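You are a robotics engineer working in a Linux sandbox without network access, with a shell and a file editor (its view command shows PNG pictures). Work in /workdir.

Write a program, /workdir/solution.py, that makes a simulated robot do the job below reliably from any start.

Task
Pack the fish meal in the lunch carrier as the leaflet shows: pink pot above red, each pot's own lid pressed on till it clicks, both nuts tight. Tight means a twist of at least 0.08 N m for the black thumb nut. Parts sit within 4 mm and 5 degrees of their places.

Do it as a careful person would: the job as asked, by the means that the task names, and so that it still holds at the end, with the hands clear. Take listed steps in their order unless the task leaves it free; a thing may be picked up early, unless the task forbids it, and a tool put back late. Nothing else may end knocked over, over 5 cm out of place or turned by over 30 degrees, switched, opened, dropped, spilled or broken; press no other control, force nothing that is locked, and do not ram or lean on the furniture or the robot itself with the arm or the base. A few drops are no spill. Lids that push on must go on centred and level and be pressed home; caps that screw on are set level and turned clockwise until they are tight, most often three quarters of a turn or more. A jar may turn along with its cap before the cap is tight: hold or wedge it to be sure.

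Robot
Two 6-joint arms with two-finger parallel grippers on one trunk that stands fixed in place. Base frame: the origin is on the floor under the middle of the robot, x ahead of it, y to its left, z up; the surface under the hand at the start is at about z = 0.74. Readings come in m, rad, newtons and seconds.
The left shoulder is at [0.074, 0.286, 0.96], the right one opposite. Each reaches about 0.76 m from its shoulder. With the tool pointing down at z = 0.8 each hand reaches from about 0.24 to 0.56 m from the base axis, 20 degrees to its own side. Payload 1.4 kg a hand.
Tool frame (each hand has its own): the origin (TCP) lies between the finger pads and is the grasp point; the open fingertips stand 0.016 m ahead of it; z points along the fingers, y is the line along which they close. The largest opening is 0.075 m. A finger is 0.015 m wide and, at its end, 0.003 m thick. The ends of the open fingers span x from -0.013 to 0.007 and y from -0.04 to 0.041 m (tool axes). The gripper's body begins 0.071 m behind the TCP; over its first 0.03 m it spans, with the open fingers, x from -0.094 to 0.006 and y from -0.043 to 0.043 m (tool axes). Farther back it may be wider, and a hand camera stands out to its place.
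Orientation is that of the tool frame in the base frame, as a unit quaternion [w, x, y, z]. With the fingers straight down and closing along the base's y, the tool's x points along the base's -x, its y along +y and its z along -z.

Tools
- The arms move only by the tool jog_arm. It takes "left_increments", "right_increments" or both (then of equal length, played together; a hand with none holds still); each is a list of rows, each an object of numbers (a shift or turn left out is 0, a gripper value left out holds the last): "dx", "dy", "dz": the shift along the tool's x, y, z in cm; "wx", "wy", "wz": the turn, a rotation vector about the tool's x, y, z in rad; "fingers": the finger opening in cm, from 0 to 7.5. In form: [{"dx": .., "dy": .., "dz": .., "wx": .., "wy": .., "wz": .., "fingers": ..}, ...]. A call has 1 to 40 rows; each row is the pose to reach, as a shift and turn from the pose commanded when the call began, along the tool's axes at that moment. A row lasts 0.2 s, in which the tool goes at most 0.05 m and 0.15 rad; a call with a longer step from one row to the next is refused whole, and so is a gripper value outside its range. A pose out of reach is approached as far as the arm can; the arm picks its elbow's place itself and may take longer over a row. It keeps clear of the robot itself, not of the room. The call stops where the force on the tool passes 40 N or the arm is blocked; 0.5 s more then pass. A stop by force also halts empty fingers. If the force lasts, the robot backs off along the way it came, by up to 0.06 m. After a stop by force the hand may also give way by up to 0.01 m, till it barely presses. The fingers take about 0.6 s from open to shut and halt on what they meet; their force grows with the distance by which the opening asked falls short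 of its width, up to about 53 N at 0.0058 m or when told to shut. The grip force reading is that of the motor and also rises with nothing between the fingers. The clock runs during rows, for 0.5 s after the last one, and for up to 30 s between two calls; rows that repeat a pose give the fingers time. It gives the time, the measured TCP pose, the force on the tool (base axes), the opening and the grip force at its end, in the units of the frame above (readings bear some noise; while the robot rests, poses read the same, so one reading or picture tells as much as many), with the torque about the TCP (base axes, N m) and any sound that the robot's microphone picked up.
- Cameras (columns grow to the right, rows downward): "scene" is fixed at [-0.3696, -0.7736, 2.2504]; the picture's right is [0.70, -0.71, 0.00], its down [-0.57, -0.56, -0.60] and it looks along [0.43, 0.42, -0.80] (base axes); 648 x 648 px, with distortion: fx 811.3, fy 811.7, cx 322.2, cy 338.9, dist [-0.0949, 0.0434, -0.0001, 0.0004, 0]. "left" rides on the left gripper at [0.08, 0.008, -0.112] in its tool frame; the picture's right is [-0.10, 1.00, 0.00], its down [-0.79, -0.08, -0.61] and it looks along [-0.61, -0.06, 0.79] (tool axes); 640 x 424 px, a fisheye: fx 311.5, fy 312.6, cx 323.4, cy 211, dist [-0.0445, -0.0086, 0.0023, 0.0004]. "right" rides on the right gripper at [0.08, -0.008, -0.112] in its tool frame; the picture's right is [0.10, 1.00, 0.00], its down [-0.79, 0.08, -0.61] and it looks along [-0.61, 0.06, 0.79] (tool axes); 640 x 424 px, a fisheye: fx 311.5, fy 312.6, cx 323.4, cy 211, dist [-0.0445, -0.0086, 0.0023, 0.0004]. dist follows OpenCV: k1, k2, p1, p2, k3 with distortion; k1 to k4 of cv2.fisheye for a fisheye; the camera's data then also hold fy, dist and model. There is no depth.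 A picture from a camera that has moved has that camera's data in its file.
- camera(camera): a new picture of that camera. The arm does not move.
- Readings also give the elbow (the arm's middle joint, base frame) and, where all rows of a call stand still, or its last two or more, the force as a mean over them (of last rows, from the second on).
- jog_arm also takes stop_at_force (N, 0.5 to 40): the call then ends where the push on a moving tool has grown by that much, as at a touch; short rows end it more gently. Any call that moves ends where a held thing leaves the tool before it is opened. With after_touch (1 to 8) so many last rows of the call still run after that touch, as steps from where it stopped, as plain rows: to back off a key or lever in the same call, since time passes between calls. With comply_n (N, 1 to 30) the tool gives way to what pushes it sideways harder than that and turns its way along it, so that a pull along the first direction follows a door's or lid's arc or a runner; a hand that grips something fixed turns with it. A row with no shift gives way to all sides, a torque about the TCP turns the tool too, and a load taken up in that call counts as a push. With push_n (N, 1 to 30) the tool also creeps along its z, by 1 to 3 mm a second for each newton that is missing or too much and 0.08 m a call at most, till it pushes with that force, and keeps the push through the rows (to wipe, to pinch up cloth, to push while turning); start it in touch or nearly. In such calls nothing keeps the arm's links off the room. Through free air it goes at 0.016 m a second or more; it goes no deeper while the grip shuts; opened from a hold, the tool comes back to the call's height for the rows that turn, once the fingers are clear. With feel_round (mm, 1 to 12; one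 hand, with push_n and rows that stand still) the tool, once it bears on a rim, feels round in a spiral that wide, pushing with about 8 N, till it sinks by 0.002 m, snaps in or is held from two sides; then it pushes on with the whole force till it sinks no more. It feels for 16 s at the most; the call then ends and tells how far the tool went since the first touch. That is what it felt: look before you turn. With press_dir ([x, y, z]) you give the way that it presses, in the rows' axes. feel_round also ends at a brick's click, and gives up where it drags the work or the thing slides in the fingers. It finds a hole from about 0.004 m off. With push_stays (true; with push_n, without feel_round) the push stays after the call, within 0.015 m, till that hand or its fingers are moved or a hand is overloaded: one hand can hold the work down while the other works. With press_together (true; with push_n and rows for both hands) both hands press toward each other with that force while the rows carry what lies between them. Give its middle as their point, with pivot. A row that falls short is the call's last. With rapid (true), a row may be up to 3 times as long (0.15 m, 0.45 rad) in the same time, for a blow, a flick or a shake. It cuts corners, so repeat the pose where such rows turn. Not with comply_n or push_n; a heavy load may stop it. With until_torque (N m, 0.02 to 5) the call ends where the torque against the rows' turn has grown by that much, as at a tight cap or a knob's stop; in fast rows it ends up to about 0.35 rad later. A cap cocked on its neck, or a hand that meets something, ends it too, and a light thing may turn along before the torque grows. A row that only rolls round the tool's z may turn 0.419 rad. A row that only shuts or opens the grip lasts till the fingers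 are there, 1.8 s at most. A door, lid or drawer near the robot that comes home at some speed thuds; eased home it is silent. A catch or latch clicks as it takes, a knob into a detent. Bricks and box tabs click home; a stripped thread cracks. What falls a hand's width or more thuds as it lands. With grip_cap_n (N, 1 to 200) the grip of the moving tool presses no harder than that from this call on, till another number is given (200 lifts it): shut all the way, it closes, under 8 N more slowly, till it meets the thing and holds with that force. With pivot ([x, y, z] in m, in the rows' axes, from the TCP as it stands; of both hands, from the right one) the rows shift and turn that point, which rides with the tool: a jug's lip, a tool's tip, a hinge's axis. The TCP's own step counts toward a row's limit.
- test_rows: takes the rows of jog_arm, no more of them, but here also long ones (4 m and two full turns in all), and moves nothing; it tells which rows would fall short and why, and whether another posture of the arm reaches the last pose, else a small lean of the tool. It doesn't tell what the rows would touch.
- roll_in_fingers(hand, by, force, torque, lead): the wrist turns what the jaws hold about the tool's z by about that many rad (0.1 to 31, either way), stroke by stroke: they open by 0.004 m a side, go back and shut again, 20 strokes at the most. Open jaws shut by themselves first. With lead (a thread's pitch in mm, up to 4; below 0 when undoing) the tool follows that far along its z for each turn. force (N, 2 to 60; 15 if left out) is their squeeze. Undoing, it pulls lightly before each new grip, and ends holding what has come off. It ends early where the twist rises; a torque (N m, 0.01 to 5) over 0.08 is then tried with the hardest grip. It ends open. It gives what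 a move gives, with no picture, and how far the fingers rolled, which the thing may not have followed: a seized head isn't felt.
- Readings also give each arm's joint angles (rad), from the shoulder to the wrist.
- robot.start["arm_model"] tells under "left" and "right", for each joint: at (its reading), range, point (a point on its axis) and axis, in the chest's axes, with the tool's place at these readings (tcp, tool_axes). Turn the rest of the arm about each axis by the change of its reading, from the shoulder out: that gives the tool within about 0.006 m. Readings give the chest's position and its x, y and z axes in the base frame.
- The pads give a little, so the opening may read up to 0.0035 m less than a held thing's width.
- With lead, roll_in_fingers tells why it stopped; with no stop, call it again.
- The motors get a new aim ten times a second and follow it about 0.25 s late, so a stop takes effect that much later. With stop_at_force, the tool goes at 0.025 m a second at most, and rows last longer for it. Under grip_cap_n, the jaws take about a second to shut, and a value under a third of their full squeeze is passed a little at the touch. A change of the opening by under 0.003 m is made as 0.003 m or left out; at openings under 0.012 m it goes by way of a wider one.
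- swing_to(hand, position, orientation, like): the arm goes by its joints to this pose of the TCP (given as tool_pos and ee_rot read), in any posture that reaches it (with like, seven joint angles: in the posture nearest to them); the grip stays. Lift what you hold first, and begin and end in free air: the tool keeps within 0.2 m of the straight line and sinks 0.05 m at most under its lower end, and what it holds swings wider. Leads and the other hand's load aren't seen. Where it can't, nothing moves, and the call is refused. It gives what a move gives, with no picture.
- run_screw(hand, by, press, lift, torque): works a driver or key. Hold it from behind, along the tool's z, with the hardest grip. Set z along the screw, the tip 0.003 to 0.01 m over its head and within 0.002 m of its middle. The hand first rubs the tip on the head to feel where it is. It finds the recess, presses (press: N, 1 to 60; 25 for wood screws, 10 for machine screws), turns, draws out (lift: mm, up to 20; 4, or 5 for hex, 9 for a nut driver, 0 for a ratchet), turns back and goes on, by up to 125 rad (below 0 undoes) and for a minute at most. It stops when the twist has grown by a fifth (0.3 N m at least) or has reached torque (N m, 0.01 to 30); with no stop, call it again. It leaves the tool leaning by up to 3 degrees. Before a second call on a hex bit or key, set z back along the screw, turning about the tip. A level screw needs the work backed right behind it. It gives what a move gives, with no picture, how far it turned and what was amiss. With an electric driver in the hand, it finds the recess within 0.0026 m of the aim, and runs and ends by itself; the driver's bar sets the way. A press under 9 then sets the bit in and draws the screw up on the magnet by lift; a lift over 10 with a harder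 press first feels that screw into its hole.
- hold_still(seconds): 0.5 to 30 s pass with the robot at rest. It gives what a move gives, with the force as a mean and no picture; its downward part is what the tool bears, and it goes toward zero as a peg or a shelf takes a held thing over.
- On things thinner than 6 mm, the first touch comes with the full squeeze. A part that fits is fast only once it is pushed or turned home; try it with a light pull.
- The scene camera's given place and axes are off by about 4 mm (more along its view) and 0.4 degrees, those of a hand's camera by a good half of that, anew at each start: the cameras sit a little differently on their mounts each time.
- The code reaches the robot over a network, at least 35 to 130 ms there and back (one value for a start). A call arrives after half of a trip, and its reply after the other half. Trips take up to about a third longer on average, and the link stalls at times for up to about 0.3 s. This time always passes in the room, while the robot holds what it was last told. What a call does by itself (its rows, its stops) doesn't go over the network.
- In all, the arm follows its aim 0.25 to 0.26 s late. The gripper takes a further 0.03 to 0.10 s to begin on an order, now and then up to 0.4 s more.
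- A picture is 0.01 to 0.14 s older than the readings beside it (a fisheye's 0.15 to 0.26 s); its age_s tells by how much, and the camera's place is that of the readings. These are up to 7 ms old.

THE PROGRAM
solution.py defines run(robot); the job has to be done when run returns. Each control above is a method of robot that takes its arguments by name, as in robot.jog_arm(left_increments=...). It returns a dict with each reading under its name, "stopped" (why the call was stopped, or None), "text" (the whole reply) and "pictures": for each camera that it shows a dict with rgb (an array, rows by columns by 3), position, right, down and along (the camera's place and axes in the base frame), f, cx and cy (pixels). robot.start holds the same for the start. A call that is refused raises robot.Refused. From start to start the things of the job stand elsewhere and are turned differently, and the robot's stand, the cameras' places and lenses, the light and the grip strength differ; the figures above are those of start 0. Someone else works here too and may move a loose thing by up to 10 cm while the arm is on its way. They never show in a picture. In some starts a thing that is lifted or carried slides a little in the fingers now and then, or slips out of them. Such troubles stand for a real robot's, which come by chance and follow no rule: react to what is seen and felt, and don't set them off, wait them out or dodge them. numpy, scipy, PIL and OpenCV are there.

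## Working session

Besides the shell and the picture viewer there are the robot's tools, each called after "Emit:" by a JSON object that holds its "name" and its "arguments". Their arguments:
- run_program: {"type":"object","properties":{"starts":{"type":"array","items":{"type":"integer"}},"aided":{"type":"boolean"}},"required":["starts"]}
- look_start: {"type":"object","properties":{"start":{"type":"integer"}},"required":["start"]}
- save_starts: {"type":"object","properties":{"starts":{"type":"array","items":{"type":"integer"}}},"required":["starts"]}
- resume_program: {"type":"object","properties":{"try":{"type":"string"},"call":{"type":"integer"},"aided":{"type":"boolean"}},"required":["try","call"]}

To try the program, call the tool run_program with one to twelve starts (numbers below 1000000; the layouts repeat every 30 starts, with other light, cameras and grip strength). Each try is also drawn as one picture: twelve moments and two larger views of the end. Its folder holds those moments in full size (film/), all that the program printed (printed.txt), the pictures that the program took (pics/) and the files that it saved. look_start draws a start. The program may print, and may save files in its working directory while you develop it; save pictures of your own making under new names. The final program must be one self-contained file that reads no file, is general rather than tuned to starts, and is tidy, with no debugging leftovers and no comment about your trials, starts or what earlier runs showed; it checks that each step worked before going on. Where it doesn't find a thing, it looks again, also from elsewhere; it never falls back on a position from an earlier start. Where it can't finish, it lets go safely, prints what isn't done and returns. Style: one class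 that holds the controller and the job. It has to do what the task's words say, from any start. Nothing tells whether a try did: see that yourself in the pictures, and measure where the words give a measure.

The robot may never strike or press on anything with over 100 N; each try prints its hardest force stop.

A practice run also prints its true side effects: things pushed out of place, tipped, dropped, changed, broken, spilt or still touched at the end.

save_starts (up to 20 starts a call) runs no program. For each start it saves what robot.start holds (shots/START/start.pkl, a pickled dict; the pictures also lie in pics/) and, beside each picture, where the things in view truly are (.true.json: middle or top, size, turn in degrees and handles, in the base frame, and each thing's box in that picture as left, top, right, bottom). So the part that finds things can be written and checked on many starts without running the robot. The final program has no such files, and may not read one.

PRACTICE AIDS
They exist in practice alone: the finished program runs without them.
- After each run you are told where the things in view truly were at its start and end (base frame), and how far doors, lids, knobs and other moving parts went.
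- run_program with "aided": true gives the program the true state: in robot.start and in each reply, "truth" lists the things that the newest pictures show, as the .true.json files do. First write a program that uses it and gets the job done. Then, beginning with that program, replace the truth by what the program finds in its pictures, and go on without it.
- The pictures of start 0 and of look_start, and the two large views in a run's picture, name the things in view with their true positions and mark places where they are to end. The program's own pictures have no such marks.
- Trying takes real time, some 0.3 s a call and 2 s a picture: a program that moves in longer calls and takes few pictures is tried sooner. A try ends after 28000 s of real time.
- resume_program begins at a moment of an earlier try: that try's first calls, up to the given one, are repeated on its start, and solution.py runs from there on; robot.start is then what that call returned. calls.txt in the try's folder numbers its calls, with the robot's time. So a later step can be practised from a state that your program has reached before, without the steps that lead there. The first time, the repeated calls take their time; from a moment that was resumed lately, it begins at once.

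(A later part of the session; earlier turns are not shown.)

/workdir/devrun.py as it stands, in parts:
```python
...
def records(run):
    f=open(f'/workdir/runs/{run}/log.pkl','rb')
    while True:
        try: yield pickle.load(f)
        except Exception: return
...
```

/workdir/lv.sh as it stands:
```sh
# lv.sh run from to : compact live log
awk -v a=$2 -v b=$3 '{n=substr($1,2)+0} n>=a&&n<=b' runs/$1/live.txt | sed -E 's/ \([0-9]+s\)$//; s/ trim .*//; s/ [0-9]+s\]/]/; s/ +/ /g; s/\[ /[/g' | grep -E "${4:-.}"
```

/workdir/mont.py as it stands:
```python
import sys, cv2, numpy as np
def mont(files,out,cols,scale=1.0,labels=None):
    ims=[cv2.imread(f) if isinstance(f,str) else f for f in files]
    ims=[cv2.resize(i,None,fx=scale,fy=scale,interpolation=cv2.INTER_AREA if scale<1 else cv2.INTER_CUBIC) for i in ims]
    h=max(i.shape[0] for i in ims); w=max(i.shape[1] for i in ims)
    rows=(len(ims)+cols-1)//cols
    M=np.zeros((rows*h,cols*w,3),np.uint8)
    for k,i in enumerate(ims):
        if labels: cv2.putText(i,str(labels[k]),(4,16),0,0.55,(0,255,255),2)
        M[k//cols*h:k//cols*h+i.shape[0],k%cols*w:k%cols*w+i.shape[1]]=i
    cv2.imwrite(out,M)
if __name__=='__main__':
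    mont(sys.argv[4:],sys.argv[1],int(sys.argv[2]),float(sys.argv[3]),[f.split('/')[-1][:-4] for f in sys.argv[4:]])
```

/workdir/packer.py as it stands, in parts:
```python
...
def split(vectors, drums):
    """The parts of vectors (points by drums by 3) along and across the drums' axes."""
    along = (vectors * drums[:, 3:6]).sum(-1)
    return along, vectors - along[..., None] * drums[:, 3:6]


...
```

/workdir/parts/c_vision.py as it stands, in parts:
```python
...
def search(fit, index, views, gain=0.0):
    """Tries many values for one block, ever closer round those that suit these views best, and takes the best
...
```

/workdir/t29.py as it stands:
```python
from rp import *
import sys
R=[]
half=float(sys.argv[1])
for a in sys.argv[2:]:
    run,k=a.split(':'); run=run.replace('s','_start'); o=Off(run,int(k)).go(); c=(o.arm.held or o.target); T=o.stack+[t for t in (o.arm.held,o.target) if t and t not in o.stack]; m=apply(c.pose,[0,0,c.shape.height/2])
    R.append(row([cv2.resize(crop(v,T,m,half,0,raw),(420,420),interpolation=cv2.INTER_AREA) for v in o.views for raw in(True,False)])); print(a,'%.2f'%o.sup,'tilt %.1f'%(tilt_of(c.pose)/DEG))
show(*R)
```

```bash
cd /workdir && ls runs | tail -12; for s in 0 2 3 12; do echo == $s; grep -n -B3 "not where it was" runs/021_start$s/live.txt | sed -E 's/ \([0-9]+s\)$//; s/ trim .*//; s/ +/ /g' | cut -c1-200; done
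```

```text
018_start9
019_start0
019_start12
019_start3
019_start9
020_start12
021_start0
021_start1
021_start12
021_start2
021_start3
021_start9
== 0
234-[650 696s] STEP 12 fit_part pot green real 1176
235-[653 702s] plan green pot right [ 503. -238.] cost 0.5 pitch 27 hd 10 -> 42
236-[656 709s] look r #149 green pot sup 0.01 moved [ 1.7 -0.4 -0.8] -0.0 z 744.0 tilt 0.8 || T [-59.2 54.1 0. ] tilt 0
237:[656 709s] Trying again: the green pot is not where it was
--
543-[1519 1746s] steer 4 calls True [ 0.2 -1.1 0.2] [-0.1 -0.1 -0.1] F [-0.5 0.5 1. ]
544-[1521 1748s] home 2 calls [ 0.2 -0.7 0.2] [-0.1 -0.1 -0.1]
545-[1522 1748s] look r #332 black nut sup 0.23 moved [-1.4 0.6 0.9] 0.0 z 744.5 tilt 1.0 || T [-1. -6.5 1. ] tilt 0
546:[1522 1748s] Trying again: the black nut is not where it was
--
551-[1553 1798s] steer 4 calls True [-0.1 0.5 2.1] [-0.1 0. 0. ] F [-1.7 -0.1 2.1]
552-[1555 1800s] home 2 calls [ 0.1 -0.2 0.9] [-0.1 0.2 -0.1]
553-[1556 1800s] look r #343 black nut sup 0.23 moved [ 0.1 -0.2 0.4] -0.0 z 744.0 tilt 0.7 || T [-0.4 -6.3 0.5] tilt 0
554:[1556 1800s] Trying again: the black nut is not where it was
== 2
236-[720 647s] look r #157 green pot sup 0.46 moved [1.5 1.4 3. ] 0.0 z 746.4 tilt 0.5 || T [8. 1. 2.4] tilt 0
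237-[723 650s] home 3 calls [0.9 0.7 1. ] [-0.1 -0.1 0.1]
238-[724 650s] look r #158 green pot sup 0.08 moved [ 3.4 -2.1 0.2] -0.1 z 746.6 tilt 0.8 || T [ -4.6 -68.9 2.6] tilt 0
239:[724 650s] Trying again: the green pot is not where it was
--
242-[728 653s] plan yellow pot right [ 767. -257.] FETCH cost 2.4 pitch 51 hd 0 -> -30
243-[729 653s] plan green pot right [ 621. -239.] FETCH cost 0.3 pitch 21 hd 40 -> -30
244-[732 658s] look r #159 green pot sup 0.09 moved [ 4.1 -2.6 0.6] -0.0 z 747.2 tilt 1.3 || T [ -0.7 -71.6 3.2] tilt 0
245:[732 658s] Trying again: the green pot is not where it was
== 3
474-[1216 1278s] steer 4 calls True [-0.7 -0.2 1.2] [ 0.1 0.1 -0. ] F [0. 0.9 0.3]
475-[1217 1279s] home 1 calls [-0.8 -0.2 0.7] [ 0.1 0.1 -0. ]
476-[1218 1279s] look r #287 black nut sup 0.24 moved [-0.8 0.7 0.4] -0.0 z 744.7 tilt 1.4 || T [-12.9 -0.8 1.2] tilt 0
477:[1218 1279s] Trying again: the black nut is not where it was
--
484-[1253 1334s] steer 4 calls True [-0.2 0.5 -0.3] [-0.1 -0.1 -0.1] F [ 0.1 -0.3 0.7]
485-[1254 1335s] home 1 calls [-0.3 0.3 -0.2] [-0.1 -0.1 -0.1]
486-[1255 1335s] look r #298 black nut sup 0.23 moved [-0.7 1. 1.3] -0.0 z 744.7 tilt 1.9 || T [-11.8 0.5 1.1] tilt 0
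487:[1255 1335s] Trying again: the black nut is not where it was
--
494-[1289 1389s] steer 4 calls True [ 0.4 -0.7 0.1] [-0.3 0. 0. ] F [0. 0.3 0.8]
495-[1290 1390s] home 1 calls [ 0.5 -0.4 0. ] [-0.2 -0.1 0. ]
496-[1291 1390s] look r #309 black nut sup 0.22 moved [0.7 1.1 0.8] -0.0 z 744.8 tilt 1.0 || T [-11.8 -0. 1.3] tilt 0
497:[1291 1390s] Trying again: the black nut is not where it was
== 12
235-[623 602s] STEP 12 fit_part pot green real 1082
236-[626 609s] plan green pot right [ 447. -240.] cost 0.5 pitch 27 hd 10 -> 45
237-[629 615s] look r #149 green pot sup 0.02 moved [1.7 2.6 1.1] -0.0 z 745.3 tilt 0.3 || T [-40.1 -43. 1.3] tilt 0
238:[629 615s] Trying again: the green pot is not where it was
--
419-[1085 1035s] steer 4 calls True [-1.7 -0. 1.1] [0.2 0.3 0.1] F [-2. -0.6 5.4]
420-[1088 1037s] home 3 calls [-0.6 -0.2 1.1] [-0.3 0.4 -0.1]
421-[1089 1037s] look r #264 black nut sup 0.07 moved [ 0.1 -0.5 0.9] -0.0 z 739.3 tilt 2.7 || T [-17. -2.2 -0.2] tilt 0
422:[1089 1037s] Trying again: the black nut is not where it was
--
438-[1131 1086s] steer 4 calls True [-2. -0.7 1.2] [-0.2 0.2 0. ] F [-0.5 0.4 0.8]
439-[1138 1091s] home 7 calls [-1.6 -0.2 1. ] [-0.2 0.4 0.1]
440-[1139 1091s] look r #275 black nut sup 0.03 moved [ 3.9 -3. 1. ] 0.0 z 739.5 tilt 1.0 || T [-13.5 -5.2 0. ] tilt 0
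441:[1139 1091s] Trying again: the black nut is not where it was
--
455-[1180 1141s] steer 4 calls True [0.6 0. 1.4] [-0.2 -0.1 -0. ] F [ 1.9 -1.3 3.8]
456-[1181 1142s] home 1 calls [ 0.5 -0.3 1.5] [-0.1 -0.1 -0.1]
457-[1182 1142s] look r #286 black nut sup 0.04 moved [1.3 1.8 0.4] -0.0 z 738.4 tilt 0.2 || T [-16.4 -0.5 -1.1] tilt 0
458:[1182 1142s] Trying again: the black nut is not where it was
```

```bash
cd /workdir && python3 t29.py 0.035 021s0:332 021s3:287 021s12:263 021s12:264 && sh lv.sh 021_start12 1072 1092
```

```text
021s0:332 0.23 tilt 1.0
021s3:287 0.24 tilt 1.4
021s12:263 0.29 tilt 2.9
021s12:264 0.07 tilt 2.7
[1072] look r #260 handle sup 0.30 moved [0.9 -1. 0.5] -0.3 z 908.7 tilt 0.9 || T [-11.1 -3.1 2.2] tilt 0
[1072] STEP 20 fit_part nut black real 1956
[1073] plan black nut right [180. -250.] cost 4.3 pitch -15 hd 0 -> 164
[1076] look r #262 black nut sup 0.53 moved [-1.4 -0.1 -0.5] 0.1 z 739.6 tilt 4.1 || T [-17.8 -3.1 0.1] tilt 0
[1080] home 4 calls [-1.1 -0.2 -0.6] [-0. 0.3 0.1]
[1081] look r #263 black nut sup 0.29 moved [0.6 1.7 -1.1] 0.0 z 738.4 tilt 2.9 || T [-17.2 -1.6 -1.1] tilt 0
[1085] steer 4 calls True [-1.7 -0. 1.1] [0.2 0.3 0.1] F [-2. -0.6 5.4]
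[1088] home 3 calls [-0.6 -0.2 1.1] [-0.3 0.4 -0.1]
[1089] look r #264 black nut sup 0.07 moved [0.1 -0.5 0.9] -0.0 z 739.3 tilt 2.7 || T [-17. -2.2 -0.2] tilt 0
[1089] Trying again: the black nut is not where it was
```

View /workdir/tmp/v.png

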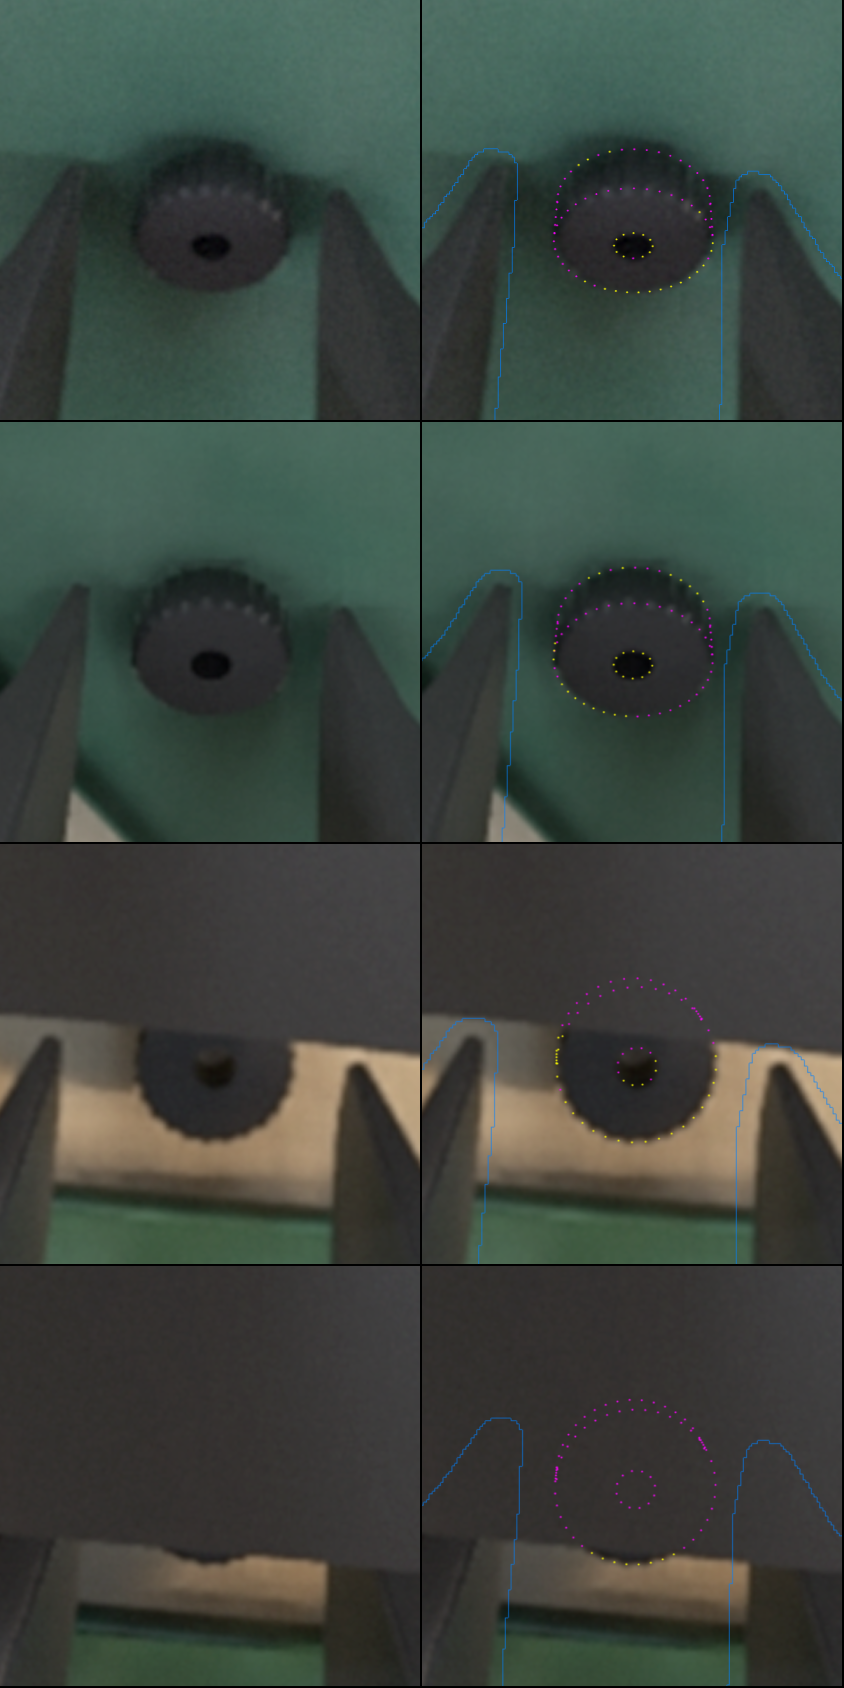

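```bash
cd /workdir && cat > t36.py <<'E'
import re,sys,glob,collections,numpy as np
S=collections.defaultdict(list)
for f in [g for p in sys.argv[1:] for g in glob.glob(f'runs/{p}*/live.txt')]:
    stage=0; last=None
    for l in open(f):
        if 'plan ' in l or 'STEP' in l: stage=0
        m=re.search(r'look (\w) #(\d+) (.*?) sup ([\d.]+)',l)
        if not m: continue
        stage+=1; name=m[3].split()[-1]
        t=re.search(r'\|\| T \[\s*(\S+)\s+(\S+)',l); d=np.hypot(float(t[1]),float(t[2])) if t else 0
        if 'held' in l: key=('held on '+name,0)
        else: key=(name,min(stage,4))
        S[key+(d>25,)].append(float(m[4]))
        h=re.search(r'held ([\d.]+)',l)
for k in sorted(S): v=np.array(S[k]); print(k,len(v),np.round(np.percentile(v,[0,10,50,100]),2))
E
python3 t36.py 021
```

```text
('cover', 1, np.False_) 4 [0.66 0.67 0.69 0.71]
('cover', 2, np.False_) 4 [0.65 0.65 0.66 0.68]
('cover', 3, np.False_) 4 [0.6  0.61 0.64 0.66]
('cover', 4, np.False_) 4 [0.56 0.56 0.56 0.61]
('frame', 1, np.False_) 6 [0.36 0.39 0.48 0.57]
('frame', 2, np.False_) 6 [0.37 0.39 0.42 0.47]
('frame', 3, np.False_) 6 [0.36 0.36 0.4  0.48]
('frame', 4, np.False_) 6 [0.37 0.4  0.45 0.51]
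('handle', 1, np.False_) 4 [0.41 0.41 0.43 0.5 ]
('handle', 2, np.False_) 4 [0.44 0.44 0.44 0.46]
('handle', 3, np.False_) 4 [0.43 0.43 0.44 0.45]
('handle', 4, np.False_) 4 [0.3  0.3  0.3  0.35]
('held on -', 0, False) 95 [0.35 0.39 0.47 0.7 ]
('held on frame', 0, np.False_) 309 [0.28 0.32 0.36 0.55]
('held on pot', 0, np.False_) 124 [0.3  0.32 0.37 0.42]
('held on tier', 0, np.False_) 126 [0.3  0.33 0.36 0.41]
('lid', 1, np.False_) 39 [0.36 0.38 0.59 0.72]
('lid', 2, np.False_) 21 [0.54 0.59 0.68 0.72]
('lid', 3, np.False_) 21 [0.54 0.55 0.68 0.71]
('lid', 4, np.False_) 21 [0.48 0.49 0.54 0.69]
('nut', 1, np.False_) 13 [0.33 0.36 0.5  0.57]
('nut', 2, np.False_) 13 [0.29 0.33 0.4  0.51]
('nut', 3, np.False_) 13 [0.03 0.05 0.23 0.43]
('nut', 4, np.False_) 22 [0.32 0.32 0.33 0.55]
('pot', 1, np.False_) 23 [0.37 0.45 0.51 0.67]
('pot', 1, np.True_) 3 [0.01 0.01 0.02 0.09]
('pot', 2, np.False_) 22 [0.34 0.4  0.5  0.67]
('pot', 2, np.True_) 1 [0.08 0.08 0.08 0.08]
('pot', 3, np.False_) 22 [0.33 0.37 0.5  0.63]
('pot', 4, np.False_) 22 [0.39 0.4  0.46 0.52]
('tier', 1, np.False_) 24 [0.36 0.42 0.43 0.5 ]
('tier', 2, np.False_) 24 [0.36 0.38 0.4  0.46]
('tier', 3, np.False_) 24 [0.33 0.36 0.39 0.45]
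('tier', 4, np.False_) 24 [0.31 0.34 0.4  0.45]
```

```bash
cd /workdir && cat > t37.py <<'E'
import sys
from dv import *
from devrun import records
run,a,b=sys.argv[1],int(sys.argv[2]),int(sys.argv[3]); hand=sys.argv[4]
line=''
for r in records(run):
    if r['kind']=='call' and a<=r['n']<=b and r['control']=='jog_arm':
        k=[v for x,v in r['args'].items() if x.endswith('increments')][0]
        q,sent,aim,trim,load,width=r['arms'][hand]
        if 'fingers' in k[1]:
            if k[1]['fingers']==0: print(line); line=f"{r['n']} {r['t']:.0f}s w{width*1e3:.1f} f{r['reply'][hand+'_grasp_force']}"
            else: line+=' open'
        else:
            line+=f" | {k[0]}r wz{k[1]['wz']:.2f} q6 {q[5]:.3f} w{width*1e3:.1f} T{r['reply'][hand+'_ft_torque'][2]:.2f}"
        if r['extra']: line+=str(r['extra'])[:100]
print(line)
E
python3 t37.py 021_start0 1243 1506 left | cut -c1-260 | (head -8; echo ...; tail -8); sh lv.sh 021_start0 1243 1506 | cut -c1-150 | awk 'NR<12 || /look/'
```

```text
 | 15r wz-0.46 q6 -0.272 w14.0 T0.01 open | 19r wz-0.06 q6 0.434 w14.0 T-0.05 open | 1r wz0.00 q6 0.434 w33.2 T0.00 | 1r wz-0.00 q6 0.443 w33.2 T0.00 | 1r wz0.00 q6 0.444 w33.2 T-0.02 | 1r wz0.00 q6 0.444 w33.2 T-0.03 | 1r wz0.00 q6 0.442 w33.2 T-0.03 | 1r wz0
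1260 1317s w24.8 f13.7 | 6r wz0.48 q6 -0.067 w24.8 T0.03 | 6r wz0.48 q6 -0.596 w24.8 T0.03 open | 13r wz-0.96 q6 0.436 w32.8 T-0.05 | 1r wz0.00 q6 0.433 w32.8 T0.01
1266 1328s w24.8 f13.9 | 6r wz0.48 q6 -0.066 w24.8 T0.06 | 6r wz0.48 q6 -0.591 w24.8 T0.08 open | 13r wz-0.96 q6 0.438 w32.8 T0.00 | 1r wz0.00 q6 0.438 w32.8 T0.01
1272 1339s w24.8 f14.1 | 6r wz0.48 q6 -0.067 w24.8 T0.05 | 6r wz0.48 q6 -0.584 w24.8 T0.02 open | 13r wz-0.96 q6 0.438 w32.8 T0.01 | 1r wz-0.00 q6 0.437 w32.8 T-0.01
1280 1351s w25.2 f7.2 | 6r wz0.48 q6 -0.075 w24.8 T0.05 | 6r wz0.48 q6 -0.599 w24.8 T0.06 open | 13r wz-0.96 q6 0.434 w32.8 T-0.05 | 1r wz-0.00 q6 0.433 w32.8 T0.02
1286 1362s w24.8 f14.7 | 6r wz0.48 q6 -0.077 w24.8 T0.05 | 6r wz0.48 q6 -0.594 w24.8 T0.04 open | 13r wz-0.96 q6 0.436 w32.8 T-0.02 | 1r wz-0.00 q6 0.436 w32.8 T0.00
1292 1373s w24.8 f14.9 | 6r wz0.48 q6 -0.076 w24.8 T0.03 | 6r wz0.48 q6 -0.591 w24.8 T0.01 open | 13r wz-0.96 q6 0.432 w32.8 T-0.03 | 1r wz-0.00 q6 0.430 w32.8 T-0.01
1300 1385s w24.8 f14.8 | 6r wz0.48 q6 -0.074 w24.8 T0.03 | 6r wz0.48 q6 -0.592 w24.8 T0.01 open | 13r wz-0.96 q6 0.436 w32.8 T-0.03 | 1r wz-0.00 q6 0.435 w32.8 T-0.05
...
1452 1643s w24.8 f14.4 | 6r wz0.48 q6 -0.088 w24.8 T0.04 | 6r wz0.48 q6 -0.604 w24.8 T0.06 open | 13r wz-0.96 q6 0.419 w32.8 T0.01 | 1r wz-0.00 q6 0.419 w32.8 T-0.01
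1460 1655s w24.8 f14.0 | 6r wz0.48 q6 -0.096 w24.8 T0.08 | 6r wz0.48 q6 -0.617 w24.8 T0.03 open | 13r wz-0.96 q6 0.416 w32.8 T-0.02 | 1r wz-0.00 q6 0.414 w32.8 T-0.03
1466 1666s w24.8 f14.5 | 6r wz0.48 q6 -0.091 w24.8 T0.05 | 6r wz0.48 q6 -0.619 w24.8 T0.06 open | 13r wz-0.96 q6 0.411 w32.8 T-0.08 | 1r wz-0.00 q6 0.410 w32.8 T0.00
1472 1676s w24.8 f15.3 | 6r wz0.48 q6 -0.089 w24.8 T0.03 | 6r wz0.48 q6 -0.616 w24.8 T0.05 open | 13r wz-0.96 q6 0.412 w32.8 T-0.03 | 1r wz-0.00 q6 0.410 w32.8 T0.00
1480 1689s w24.8 f14.4 | 6r wz0.48 q6 -0.096 w24.8 T0.08 | 6r wz0.48 q6 -0.616 w24.8 T0.05 open | 13r wz-0.96 q6 0.411 w32.8 T0.00 | 1r wz-0.00 q6 0.411 w32.8 T0.00
1486 1699s w24.8 f15.0 | 6r wz0.48 q6 -0.090 w24.8 T0.05 | 6r wz0.48 q6 -0.612 w24.8 T0.03 open | 13r wz-0.96 q6 0.410 w32.8 T-0.06 | 1r wz-0.00 q6 0.410 w32.8 T-0.04
1492 1710s w24.8 f14.9 | 6r wz0.48 q6 -0.093 w24.8 T0.04 | 6r wz0.48 q6 -0.596 w25.2 T0.16 open | 13r wz-0.96 q6 0.407 w33.2 T-0.04 | 1r wz-0.00 q6 0.412 w33.2 T-0.01
1500 1723s w25.2 f14.7 | 6r wz0.48 q6 -0.076 w25.2 T0.26 open | 1r wz0.00 q6 -0.091 w33.2 T0.03 | 1r wz0.01 q6 -0.110 w33.2 T0.04 | 1r wz-0.01 q6 -0.109 w33.2 T0.00 | 1r wz-0.00 q6 -0.109 w33.2 T0.01
[1243] look r #300 black nut sup 0.43 moved [-0.4 -0.3 -0.1] -0.0 z 917.2 tilt 1.2 || T [3.4 -4.8 -0.3] tilt 0
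[1243] STEP 21 tighten_nut black nut real 2391
[1249] look l #302 black nut sup 0.34 moved [0.3 1.6 2.5] -0.1 z 919.6 tilt 0.1 || T [3.4 -5.5 2.1] tilt 0
[1252] home 3 calls [-0.3 0.1 1.2] [-0. -0.2 0.1]
[1256] steer 4 calls True [-0.7 -0.2 0.4] [0.2 0.1 0. ] F [1.5 -1.7 1. ]
[1258] look l #304 black nut sup 0.34 moved [0.7 -1. 0.1] -0.9 z 919.9 tilt 1.0 || T [3.6 -5.6 2.4] tilt 0
[1260] grip 24.8 force 13.7
[1266] grip 24.8 force 13.9
[1272] grip 24.8 force 14.1
[1278] look l #306 black nut sup 0.35 moved [3.7 3.2 -0.6] 0.1 z 918.5 tilt 0.8 || T [5.6 -4.6 1. ] tilt 0
[1280] grip 25.2 force 7.2
[1298] look l #308 black nut sup 0.34 moved [2.1 1.5 1.1] -0.0 z 918.8 tilt 0.6 || T [4.6 -4.2 2.3] tilt 0
[1318] look l #310 black nut sup 0.34 moved [3.8 1.7 -0.6] 0.1 z 917.8 tilt 1.0 || T [5.9 -4.1 1.3] tilt 0
[1338] look l #312 black nut sup 0.33 moved [2.8 1.7 0.6] -0.0 z 917.4 tilt 1.2 || T [5.2 -5. 1.9] tilt 0
[1358] look l #314 black nut sup 0.32 moved [1.8 3. 0.5] 0.3 z 917.6 tilt 0.5 || T [3.3 -5.2 2.1] tilt 0
[1378] look l #316 black nut sup 0.32 moved [2.3 0.2 -1.3] 0.1 z 916.9 tilt 0.5 || T [3.7 -4.7 2.4] tilt 0
[1398] look l #318 black nut sup 0.33 moved [2.4 -0.3 -1.2] -0.1 z 915.9 tilt 0.4 || T [3.5 -5.5 1.4] tilt 0
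[1418] look l #320 black nut sup 0.33 moved [2.3 -0.3 -0.3] -0.1 z 915.5 tilt 0.6 || T [4. -5. 2.] tilt 0
[1438] look l #322 black nut sup 0.32 moved [4.1 1.3 -0.4] 0.3 z 915.5 tilt 0.5 || T [5.2 -3.6 2. ] tilt 0
[1458] look l #324 black nut sup 0.33 moved [3.8 1.2 -0.1] 1.2 z 914.9 tilt 0.5 || T [6.3 -3.2 2.4] tilt 0
[1478] look l #326 black nut sup 0.35 moved [2.6 -0.2 0.4] 0.3 z 914.5 tilt 0.4 || T [5.2 -3.7 2. ] tilt 0
[1498] look l #328 black nut sup 0.34 moved [2.3 -0.1 -0.4] 0.8 z 913.4 tilt 0.3 || T [5. -5.2 1.9] tilt 0
```

```bash
cd /workdir && python3 t37.py 021_start0 1698 1945 left | cut -c1-300 | tail -8;  python3 t37.py 021_start0 1698 1945 right | cut -c1-300 | tail -8; sh lv.sh 021_start0 1690 1990 | cut -c1-200 | awk 'NR<12 || !/grip/'; cat runs/021_start0/printed.txt | tail -5; ls runs/021_start0
```

```text
1884 2265s w25.2 f14.5 | 6r wz0.47 q6 0.159 w25.2 T0.01 | 6r wz0.48 q6 -0.369 w25.2 T0.12 | 3r wz0.24 q6 -0.646 w25.2 T0.06 open | 16r wz-1.19 q6 0.694 w33.2 T-0.02 | 1r wz-0.00 q6 0.695 w33.2 T-0.01
1891 2278s w24.8 f13.0 | 6r wz0.47 q6 0.157 w24.8 T0.02 | 6r wz0.48 q6 -0.374 w24.8 T0.04 | 3r wz0.24 q6 -0.647 w24.8 T0.05 open | 16r wz-1.19 q6 0.693 w32.8 T-0.02 | 1r wz-0.00 q6 0.692 w32.8 T-0.02
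1900 2292s w25.2 f8.5 | 6r wz0.47 q6 0.154 w25.2 T0.10 | 6r wz0.48 q6 -0.377 w25.2 T0.06 | 3r wz0.24 q6 -0.642 w25.2 T0.01 open | 16r wz-1.19 q6 0.692 w33.2 T-0.03 | 1r wz-0.00 q6 0.692 w33.2 T0.00
1907 2304s w24.8 f13.4 | 6r wz0.47 q6 0.158 w24.8 T0.05 | 6r wz0.48 q6 -0.372 w24.8 T0.02 | 3r wz0.24 q6 -0.648 w24.8 T-0.02 open | 16r wz-1.19 q6 0.690 w32.8 T0.00 | 1r wz-0.00 q6 0.688 w32.8 T0.02
1914 2317s w25.2 f8.8 | 6r wz0.47 q6 0.157 w25.2 T0.02 | 6r wz0.48 q6 -0.380 w25.2 T0.09 | 3r wz0.24 q6 -0.644 w25.2 T0.01 open | 16r wz-1.19 q6 0.690 w33.2 T-0.03 | 1r wz-0.00 q6 0.690 w33.2 T0.00
1923 2331s w24.8 f14.0 | 6r wz0.47 q6 0.147 w24.8 T0.04 | 6r wz0.48 q6 -0.386 w24.8 T0.03 | 3r wz0.24 q6 -0.654 w24.8 T0.06 open | 16r wz-1.19 q6 0.681 w32.8 T-0.03 | 1r wz-0.00 q6 0.681 w32.8 T-0.02
1930 2343s w25.2 f8.7 | 6r wz0.47 q6 0.151 w25.2 T0.06 | 6r wz0.48 q6 -0.374 w25.2 T0.11 | 3r wz0.24 q6 -0.652 w24.8 T0.04 open | 16r wz-1.19 q6 0.682 w32.8 T0.00 | 1r wz-0.00 q6 0.687 w32.8 T-0.02
1937 2356s w25.2 f8.5 | 6r wz0.47 q6 0.167 w24.8 T0.06 | 6r wz0.48 q6 -0.384 w19.2 T0.03 | 3r wz0.24 q6 -0.640 w6.8 T0.04['stopped in row 3 (left hand): the held thing left the tool; the commanded pose is now the measured
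1884 2265s w13.6 f0.1 | 6r wz0.47 q6 -0.111 w13.6 T-0.01 | 6r wz0.48 q6 -0.111 w13.6 T0.03 | 3r wz0.24 q6 -0.111 w13.6 T-0.01 open | 16r wz-1.19 q6 -0.111 w13.6 T0.03 | 1r wz-0.00 q6 -0.111 w13.6 T0.01
1891 2278s w13.6 f0.0 | 6r wz0.47 q6 -0.111 w13.6 T0.00 | 6r wz0.48 q6 -0.111 w13.6 T-0.03 | 3r wz0.24 q6 -0.111 w13.6 T0.01 open | 16r wz-1.19 q6 -0.111 w13.6 T0.01 | 1r wz-0.00 q6 -0.111 w13.6 T0.02
1900 2292s w13.6 f0.0 | 6r wz0.47 q6 -0.110 w13.6 T0.00 | 6r wz0.48 q6 -0.111 w13.6 T-0.03 | 3r wz0.24 q6 -0.111 w13.6 T0.01 open | 16r wz-1.19 q6 -0.111 w13.6 T0.03 | 1r wz-0.00 q6 -0.111 w13.6 T-0.01
1907 2304s w13.6 f0.0 | 6r wz0.47 q6 -0.111 w13.6 T-0.02 | 6r wz0.48 q6 -0.111 w13.6 T-0.02 | 3r wz0.24 q6 -0.111 w13.6 T0.02 open | 16r wz-1.19 q6 -0.111 w13.6 T0.02 | 1r wz-0.00 q6 -0.111 w13.6 T0.01
1914 2317s w13.6 f0.0 | 6r wz0.47 q6 -0.111 w13.6 T0.01 | 6r wz0.48 q6 -0.111 w13.6 T0.00 | 3r wz0.24 q6 -0.111 w13.6 T0.00 open | 16r wz-1.19 q6 -0.111 w13.6 T0.05 | 1r wz-0.00 q6 -0.111 w13.6 T-0.03
1923 2331s w13.6 f0.2 | 6r wz0.47 q6 -0.111 w13.6 T0.01 | 6r wz0.48 q6 -0.111 w13.6 T-0.01 | 3r wz0.24 q6 -0.111 w13.6 T-0.02 open | 16r wz-1.19 q6 -0.111 w13.6 T0.01 | 1r wz-0.00 q6 -0.111 w13.6 T-0.04
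1930 2343s w13.6 f0.1 | 6r wz0.47 q6 -0.111 w13.6 T0.02 | 6r wz0.48 q6 -0.111 w13.6 T-0.03 | 3r wz0.24 q6 -0.111 w13.6 T-0.01 open | 16r wz-1.19 q6 -0.111 w13.6 T0.01 | 1r wz-0.00 q6 -0.111 w13.6 T-0.02
1937 2356s w13.6 f0.1 | 6r wz0.47 q6 -0.111 w13.6 T-0.02 | 6r wz0.48 q6 -0.111 w13.6 T0.01 | 3r wz0.24 q6 -0.111 w13.6 T-0.01['stopped in row 3 (left hand): the held thing left the tool; the commanded pose is now the measured
[1696] steer 5 calls True [1.4 -1.5 -0.6] [-0.1 -0.1 -0. ] F [0. -0.3 -1. ]
[1698] look r #382 black nut sup 0.48 moved [-0.5 -0.7 0.8] -0.0 z 921.2 tilt 1.4 || T [1.3 -2.6 3.7] tilt 0
[1698] STEP 23 tighten_nut black nut real 3611
[1704] look l #384 black nut sup 0.33 moved [2.1 -0.8 -1.1] -0.1 z 919.3 tilt 0.5 || T [3. -2.9 1.8] tilt 0
[1708] home 4 calls [-0.2 -0.3 -0.3] [0.1 0.1 -0.1]
[1712] steer 4 calls True [0.2 0.9 0.5] [0.3 0.1 0. ] F [0.5 0. 0.9]
[1714] look l #386 black nut sup 0.33 moved [1.6 2. -0.2] -0.4 z 919.1 tilt 0.0 || T [4. -1.8 1.6] tilt 0
[1716] grip 25.2 force 13.8
[1723] grip 24.8 force 13.8
[1730] grip 25.2 force 8.2
[1737] look l #388 black nut sup 0.33 moved [-0.3 0.4 0.1] -0.9 z 918.6 tilt 0.2 || T [3.2 -3.5 1.1] tilt 0
[1760] look l #390 black nut sup 0.33 moved [1. 1.4 -0.1] -0.8 z 917.9 tilt 0.3 || T [3.7 -3.8 1.4] tilt 0
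[1783] look l #392 black nut sup 0.33 moved [0.2 1.2 -0.3] -0.6 z 917.4 tilt 0.3 || T [3.9 -3.9 1.9] tilt 0
[1806] look l #394 black nut sup 0.33 moved [0.8 1.8 -0.2] -0.9 z 916.8 tilt 0.2 || T [4. -3.6 1.3] tilt 0
[1829] look l #396 black nut sup 0.33 moved [1.2 2.1 -1. ] -0.5 z 915.8 tilt 0.3 || T [3.9 -2.9 1.3] tilt 0
[1852] look l #398 black nut sup 0.32 moved [1.3 2.5 0.2] -0.7 z 915.7 tilt 0.7 || T [4.8 -2. 2.2] tilt 0
[1875] look l #400 black nut sup 0.33 moved [2.4 2.2 -0.5] -1.7 z 914.6 tilt 0.4 || T [4.9 -2.8 1.1] tilt 0
[1898] look l #402 black nut sup 0.32 moved [0.7 1.3 0.2] -1.1 z 914.7 tilt 0.6 || T [3.5 -2.9 2.2] tilt 0
[1921] look l #404 black nut sup 0.32 moved [2.4 1.6 -0.3] -0.5 z 914.2 tilt 0.5 || T [4.7 -3.5 1.7] tilt 0
[1940] * jog_arm stopped in row 3 (left hand): the held thing left the tool; the commanded pose is now the measured one ['stopped in row 3 (left hand): the held thing left the tool; the commanded pose
[1940] Trying again: stopped in row 3 (left hand): the held thing left the tool; the commanded pose is now the measured one
[1940] HALT
[1940] real 4459 cpu 198 mem 299
[1522 1748s] Trying again: the black nut is not where it was
[1556 1800s] Trying again: the black nut is not where it was
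[1940 2363s] Trying again: stopped in row 3 (left hand): the held thing left the tool; the commanded pose is now the measured one
[1940 2363s] HALT
[1940 2363s] real 4459 cpu 198 mem 299
calls.txt
film
film.png
live.txt
log.pkl
packer_used.py
pics
printed.txt
solution.py
```

```bash
cd /workdir; cat mock.py
```

```text
"""kinematic mock: checks planner and flow on the true layouts (dev)"""
import sys,time,pickle,vis
from dv import *
import packer as P
class Robot:
    class Refused(Exception): pass
    def __init__(s,start):
        s.start=pickle.load(open(f'shots/{start}/start.pkl','rb')); s.cmd={h:pose_of(s.start[h+'_tool_pos'],Rotation.from_quat(np.roll(s.start[h+'_ee_rot'],-1)).as_matrix()) for h in SIDE}; s.w={h:.075 for h in SIDE}; s.t=0; s.n=0; s.path=[]
    def rep(s,text=''):
        r={'stopped':None,'text':text}; s.n+=1
        for h in SIDE: r[h+'_tool_pos']=s.cmd[h][:3,3]; r[h+'_ee_rot']=np.roll(Rotation.from_matrix(s.cmd[h][:3,:3]).as_quat(),1); r[h+'_gripper_width']=s.w[h]
        return r
    def swing_to(s,hand,position,orientation): s.cmd[hand]=pose_of(position,Rotation.from_quat(np.roll(orientation,-1)).as_matrix()); return s.rep()
    def test_rows(s,**k):
        assert len(list(k.values())[0])<=40; return {'text':'every row is in reach'}
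    def jog_arm(s,grip_cap_n=None,**k):
        (key,rows),=k.items(); h=key.split('_')[0]; assert 0<len(rows)<=40; o=last=s.cmd[h]
        for r in rows:
            p=o@pose_of([r[a]/100 for a in('dx','dy','dz')],Rotation.from_rotvec([r[a] for a in('wx','wy','wz')]).as_matrix())
            assert np.linalg.norm(p[:3,3]-last[:3,3])<.05 and np.linalg.norm(rotvec(p@inverse(last)))<.15,'long row'
            last=p; s.path.append((h,p))
            if 'fingers' in r: s.w[h]=max(r['fingers']/100,s.expect)
        s.cmd[h]=last; s.t+=.2*len(rows)+.6; return s.rep('snap' if s.snap else '')
    expect=0; snap=False
P.JOINT_STIFFNESS[:]=1e9
class M(LunchPacker):
    def explore(s,attempt):
        for h in SIDE: s.survey(s.use(h),0)
        s.things=[from_truth(t) for t in vis.truth(s.st) if known(t)]
        y=[t for t in s.things if t.kind=='frame'][0].pose[1,3]
        s.trays=TR.get(s.st) or [np.float32([[.24,y+k*.16],[.58,y+k*.16],[.58,y+k*.45],[.24,y+k*.45]]) for k in(1,-1)]
        return True
    def shoot(s,arm): return None
    def look(s,arm,target=None):
        s.looks+=1
        if arm.held: arm.held.pose=s.tool(arm)@arm.grasp
        if s.stack: s.restack()
        s.snaps.append((arm.hand,s.tool(arm),arm.width,pickle.dumps([(t.kind,t.pose) for t in s.things]),arm.held and arm.held.kind,target and target.kind,len(s.stack)))
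        return 1
    def set_fingers(s,arm,o,squeeze=200):
        s.robot.expect=0
        if o==0 and s.tgt: s.robot.expect=HANDLING[s.tgt.kind].width
        super().set_fingers(arm,o,squeeze)
    def pick(s,arm,thing,grip):
        s.tgt=thing; super().pick(arm,thing,grip); s.tgt=None
    def press_lid(s,a,lid):
        s.robot.snap=True; r=super().press_lid(a,lid); s.robot.snap=False; return r
    def tighten_nut(s,a,nut):
        s.tgt=nut
        try: super().tighten_nut(a,nut)
        except RuntimeError as e:
            if 'tight' not in str(e): raise
        s.move(s.active,shift(z=.035)@s.active.aim); s.tgt=None; return True
    def plan_strokes(s,nut):
        r=super().plan_strokes(nut); a=s.arms[r[0]]; D=drums_of([t for t in s.things if t is not nut]); PP=[upright(nut.pose[:3,3],h)@grip_at(.003,r[1]) for h in r[2]]
        print('  strokes',np.round(nut.pose[:2,3],2),r[0],round(r[1]/DEG),np.round(r[2][[0,-1]]/DEG),'room %.0f slack %.2f'%(1e3*min(clearance(p,hand_points(.033),D) for p in PP),min(slack(a,shift(z=.03)@p) for p in PP))); return r
    def insert(s,arm,seat):
        super().insert(arm,seat); s.move(arm,s.over(arm,seat,0))
    def let_go(s,arm):
        if arm.held.kind=='frame' or not s.inserting: s.move(arm,shift(z=.008)@arm.aim)
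        return super().let_go(arm)
    inserting=True; tgt=None; looks=0
    def set_down(s,arm,seat):
        s.inserting=False; super().set_down(arm,seat); s.inserting=True
    def plan(s,arm,thing,seats,obs):
        t0=time.time(); p=super().plan(arm,thing,seats,obs); how=HANDLING[thing.kind]
        if p:
            D=np.r_[drums_of([t for t in obs if t is not thing]),rims_of(s.trays)]; g=seat_pose(p.seat)@p.grip; hd=lambda T:np.arctan2(-T[0,1],T[1,1])/DEG
            msg='cost %.1f pitch %3.0f hd %4.0f -> %4.0f  room %.0f %.0f slack %.2f %.2f'%(p.cost,np.arcsin(p.pose[2,0])/-DEG,hd(p.pose),hd(g),clearance(p.pose,hand_points(how.opening),D)*1e3,clearance(g,hand_points(how.parting),D)*1e3,slack(arm,p.pose),slack(arm,g))
        else: msg='none'
        if VERB or thing.kind=='nut' and (not p or p.cost>3): print('  %-11s %5s'%(thing.name,arm.hand),np.round(thing.pose[:2,3],2),'' if seats[0].base or thing.kind=='frame' else 'FETCH',msg,'%.1fs'%(time.time()-t0))
        return p
    def travel(s,arm,goal):
        n=len(s.robot.path); super().travel(arm,goal); pts=hand_points(arm.width)
        if arm.held: pts=np.r_[pts,apply(arm.grasp,foot_points(arm.held))]
        D=drums_of([t for t in s.things if t is not arm.held]); c=[clearance(p,pts,D) for h,p in s.robot.path[n:]]; sl=min(slack(arm,p) for h,p in s.robot.path[n:]); o=min(np.linalg.norm(p[:3,3]-s.robot.cmd[s.other(arm).hand][:3,3]) for h,p in s.robot.path[n:])
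        if min(c)<.005 and s.things or sl<.05 or o<.18: print('   travel',arm.hand,arm.held and arm.held.name,'room %.0f at %d/%d slack %.2f other %.2f'%(min(c)*1e3,np.argmin(c),len(c),sl,o),np.round(goal[:3,3],2))
try: TR=pickle.load(open('tmp/trays.pkl','rb'))
except: TR={}
VERB=len(sys.argv)==2
if __name__=='__main__':
  for st in map(int,sys.argv[1:]):
    t0=time.time(); r=Robot(st); m=M(r); m.st=st; m.snaps=[]; print('start',st); m.work(); print('  calls',r.n,'sim',round(r.t),'looks',m.looks,'cpu',round(time.time()-t0))
    if VERB: pickle.dump(m.snaps,open('tmp/snaps.pkl','wb'))
```

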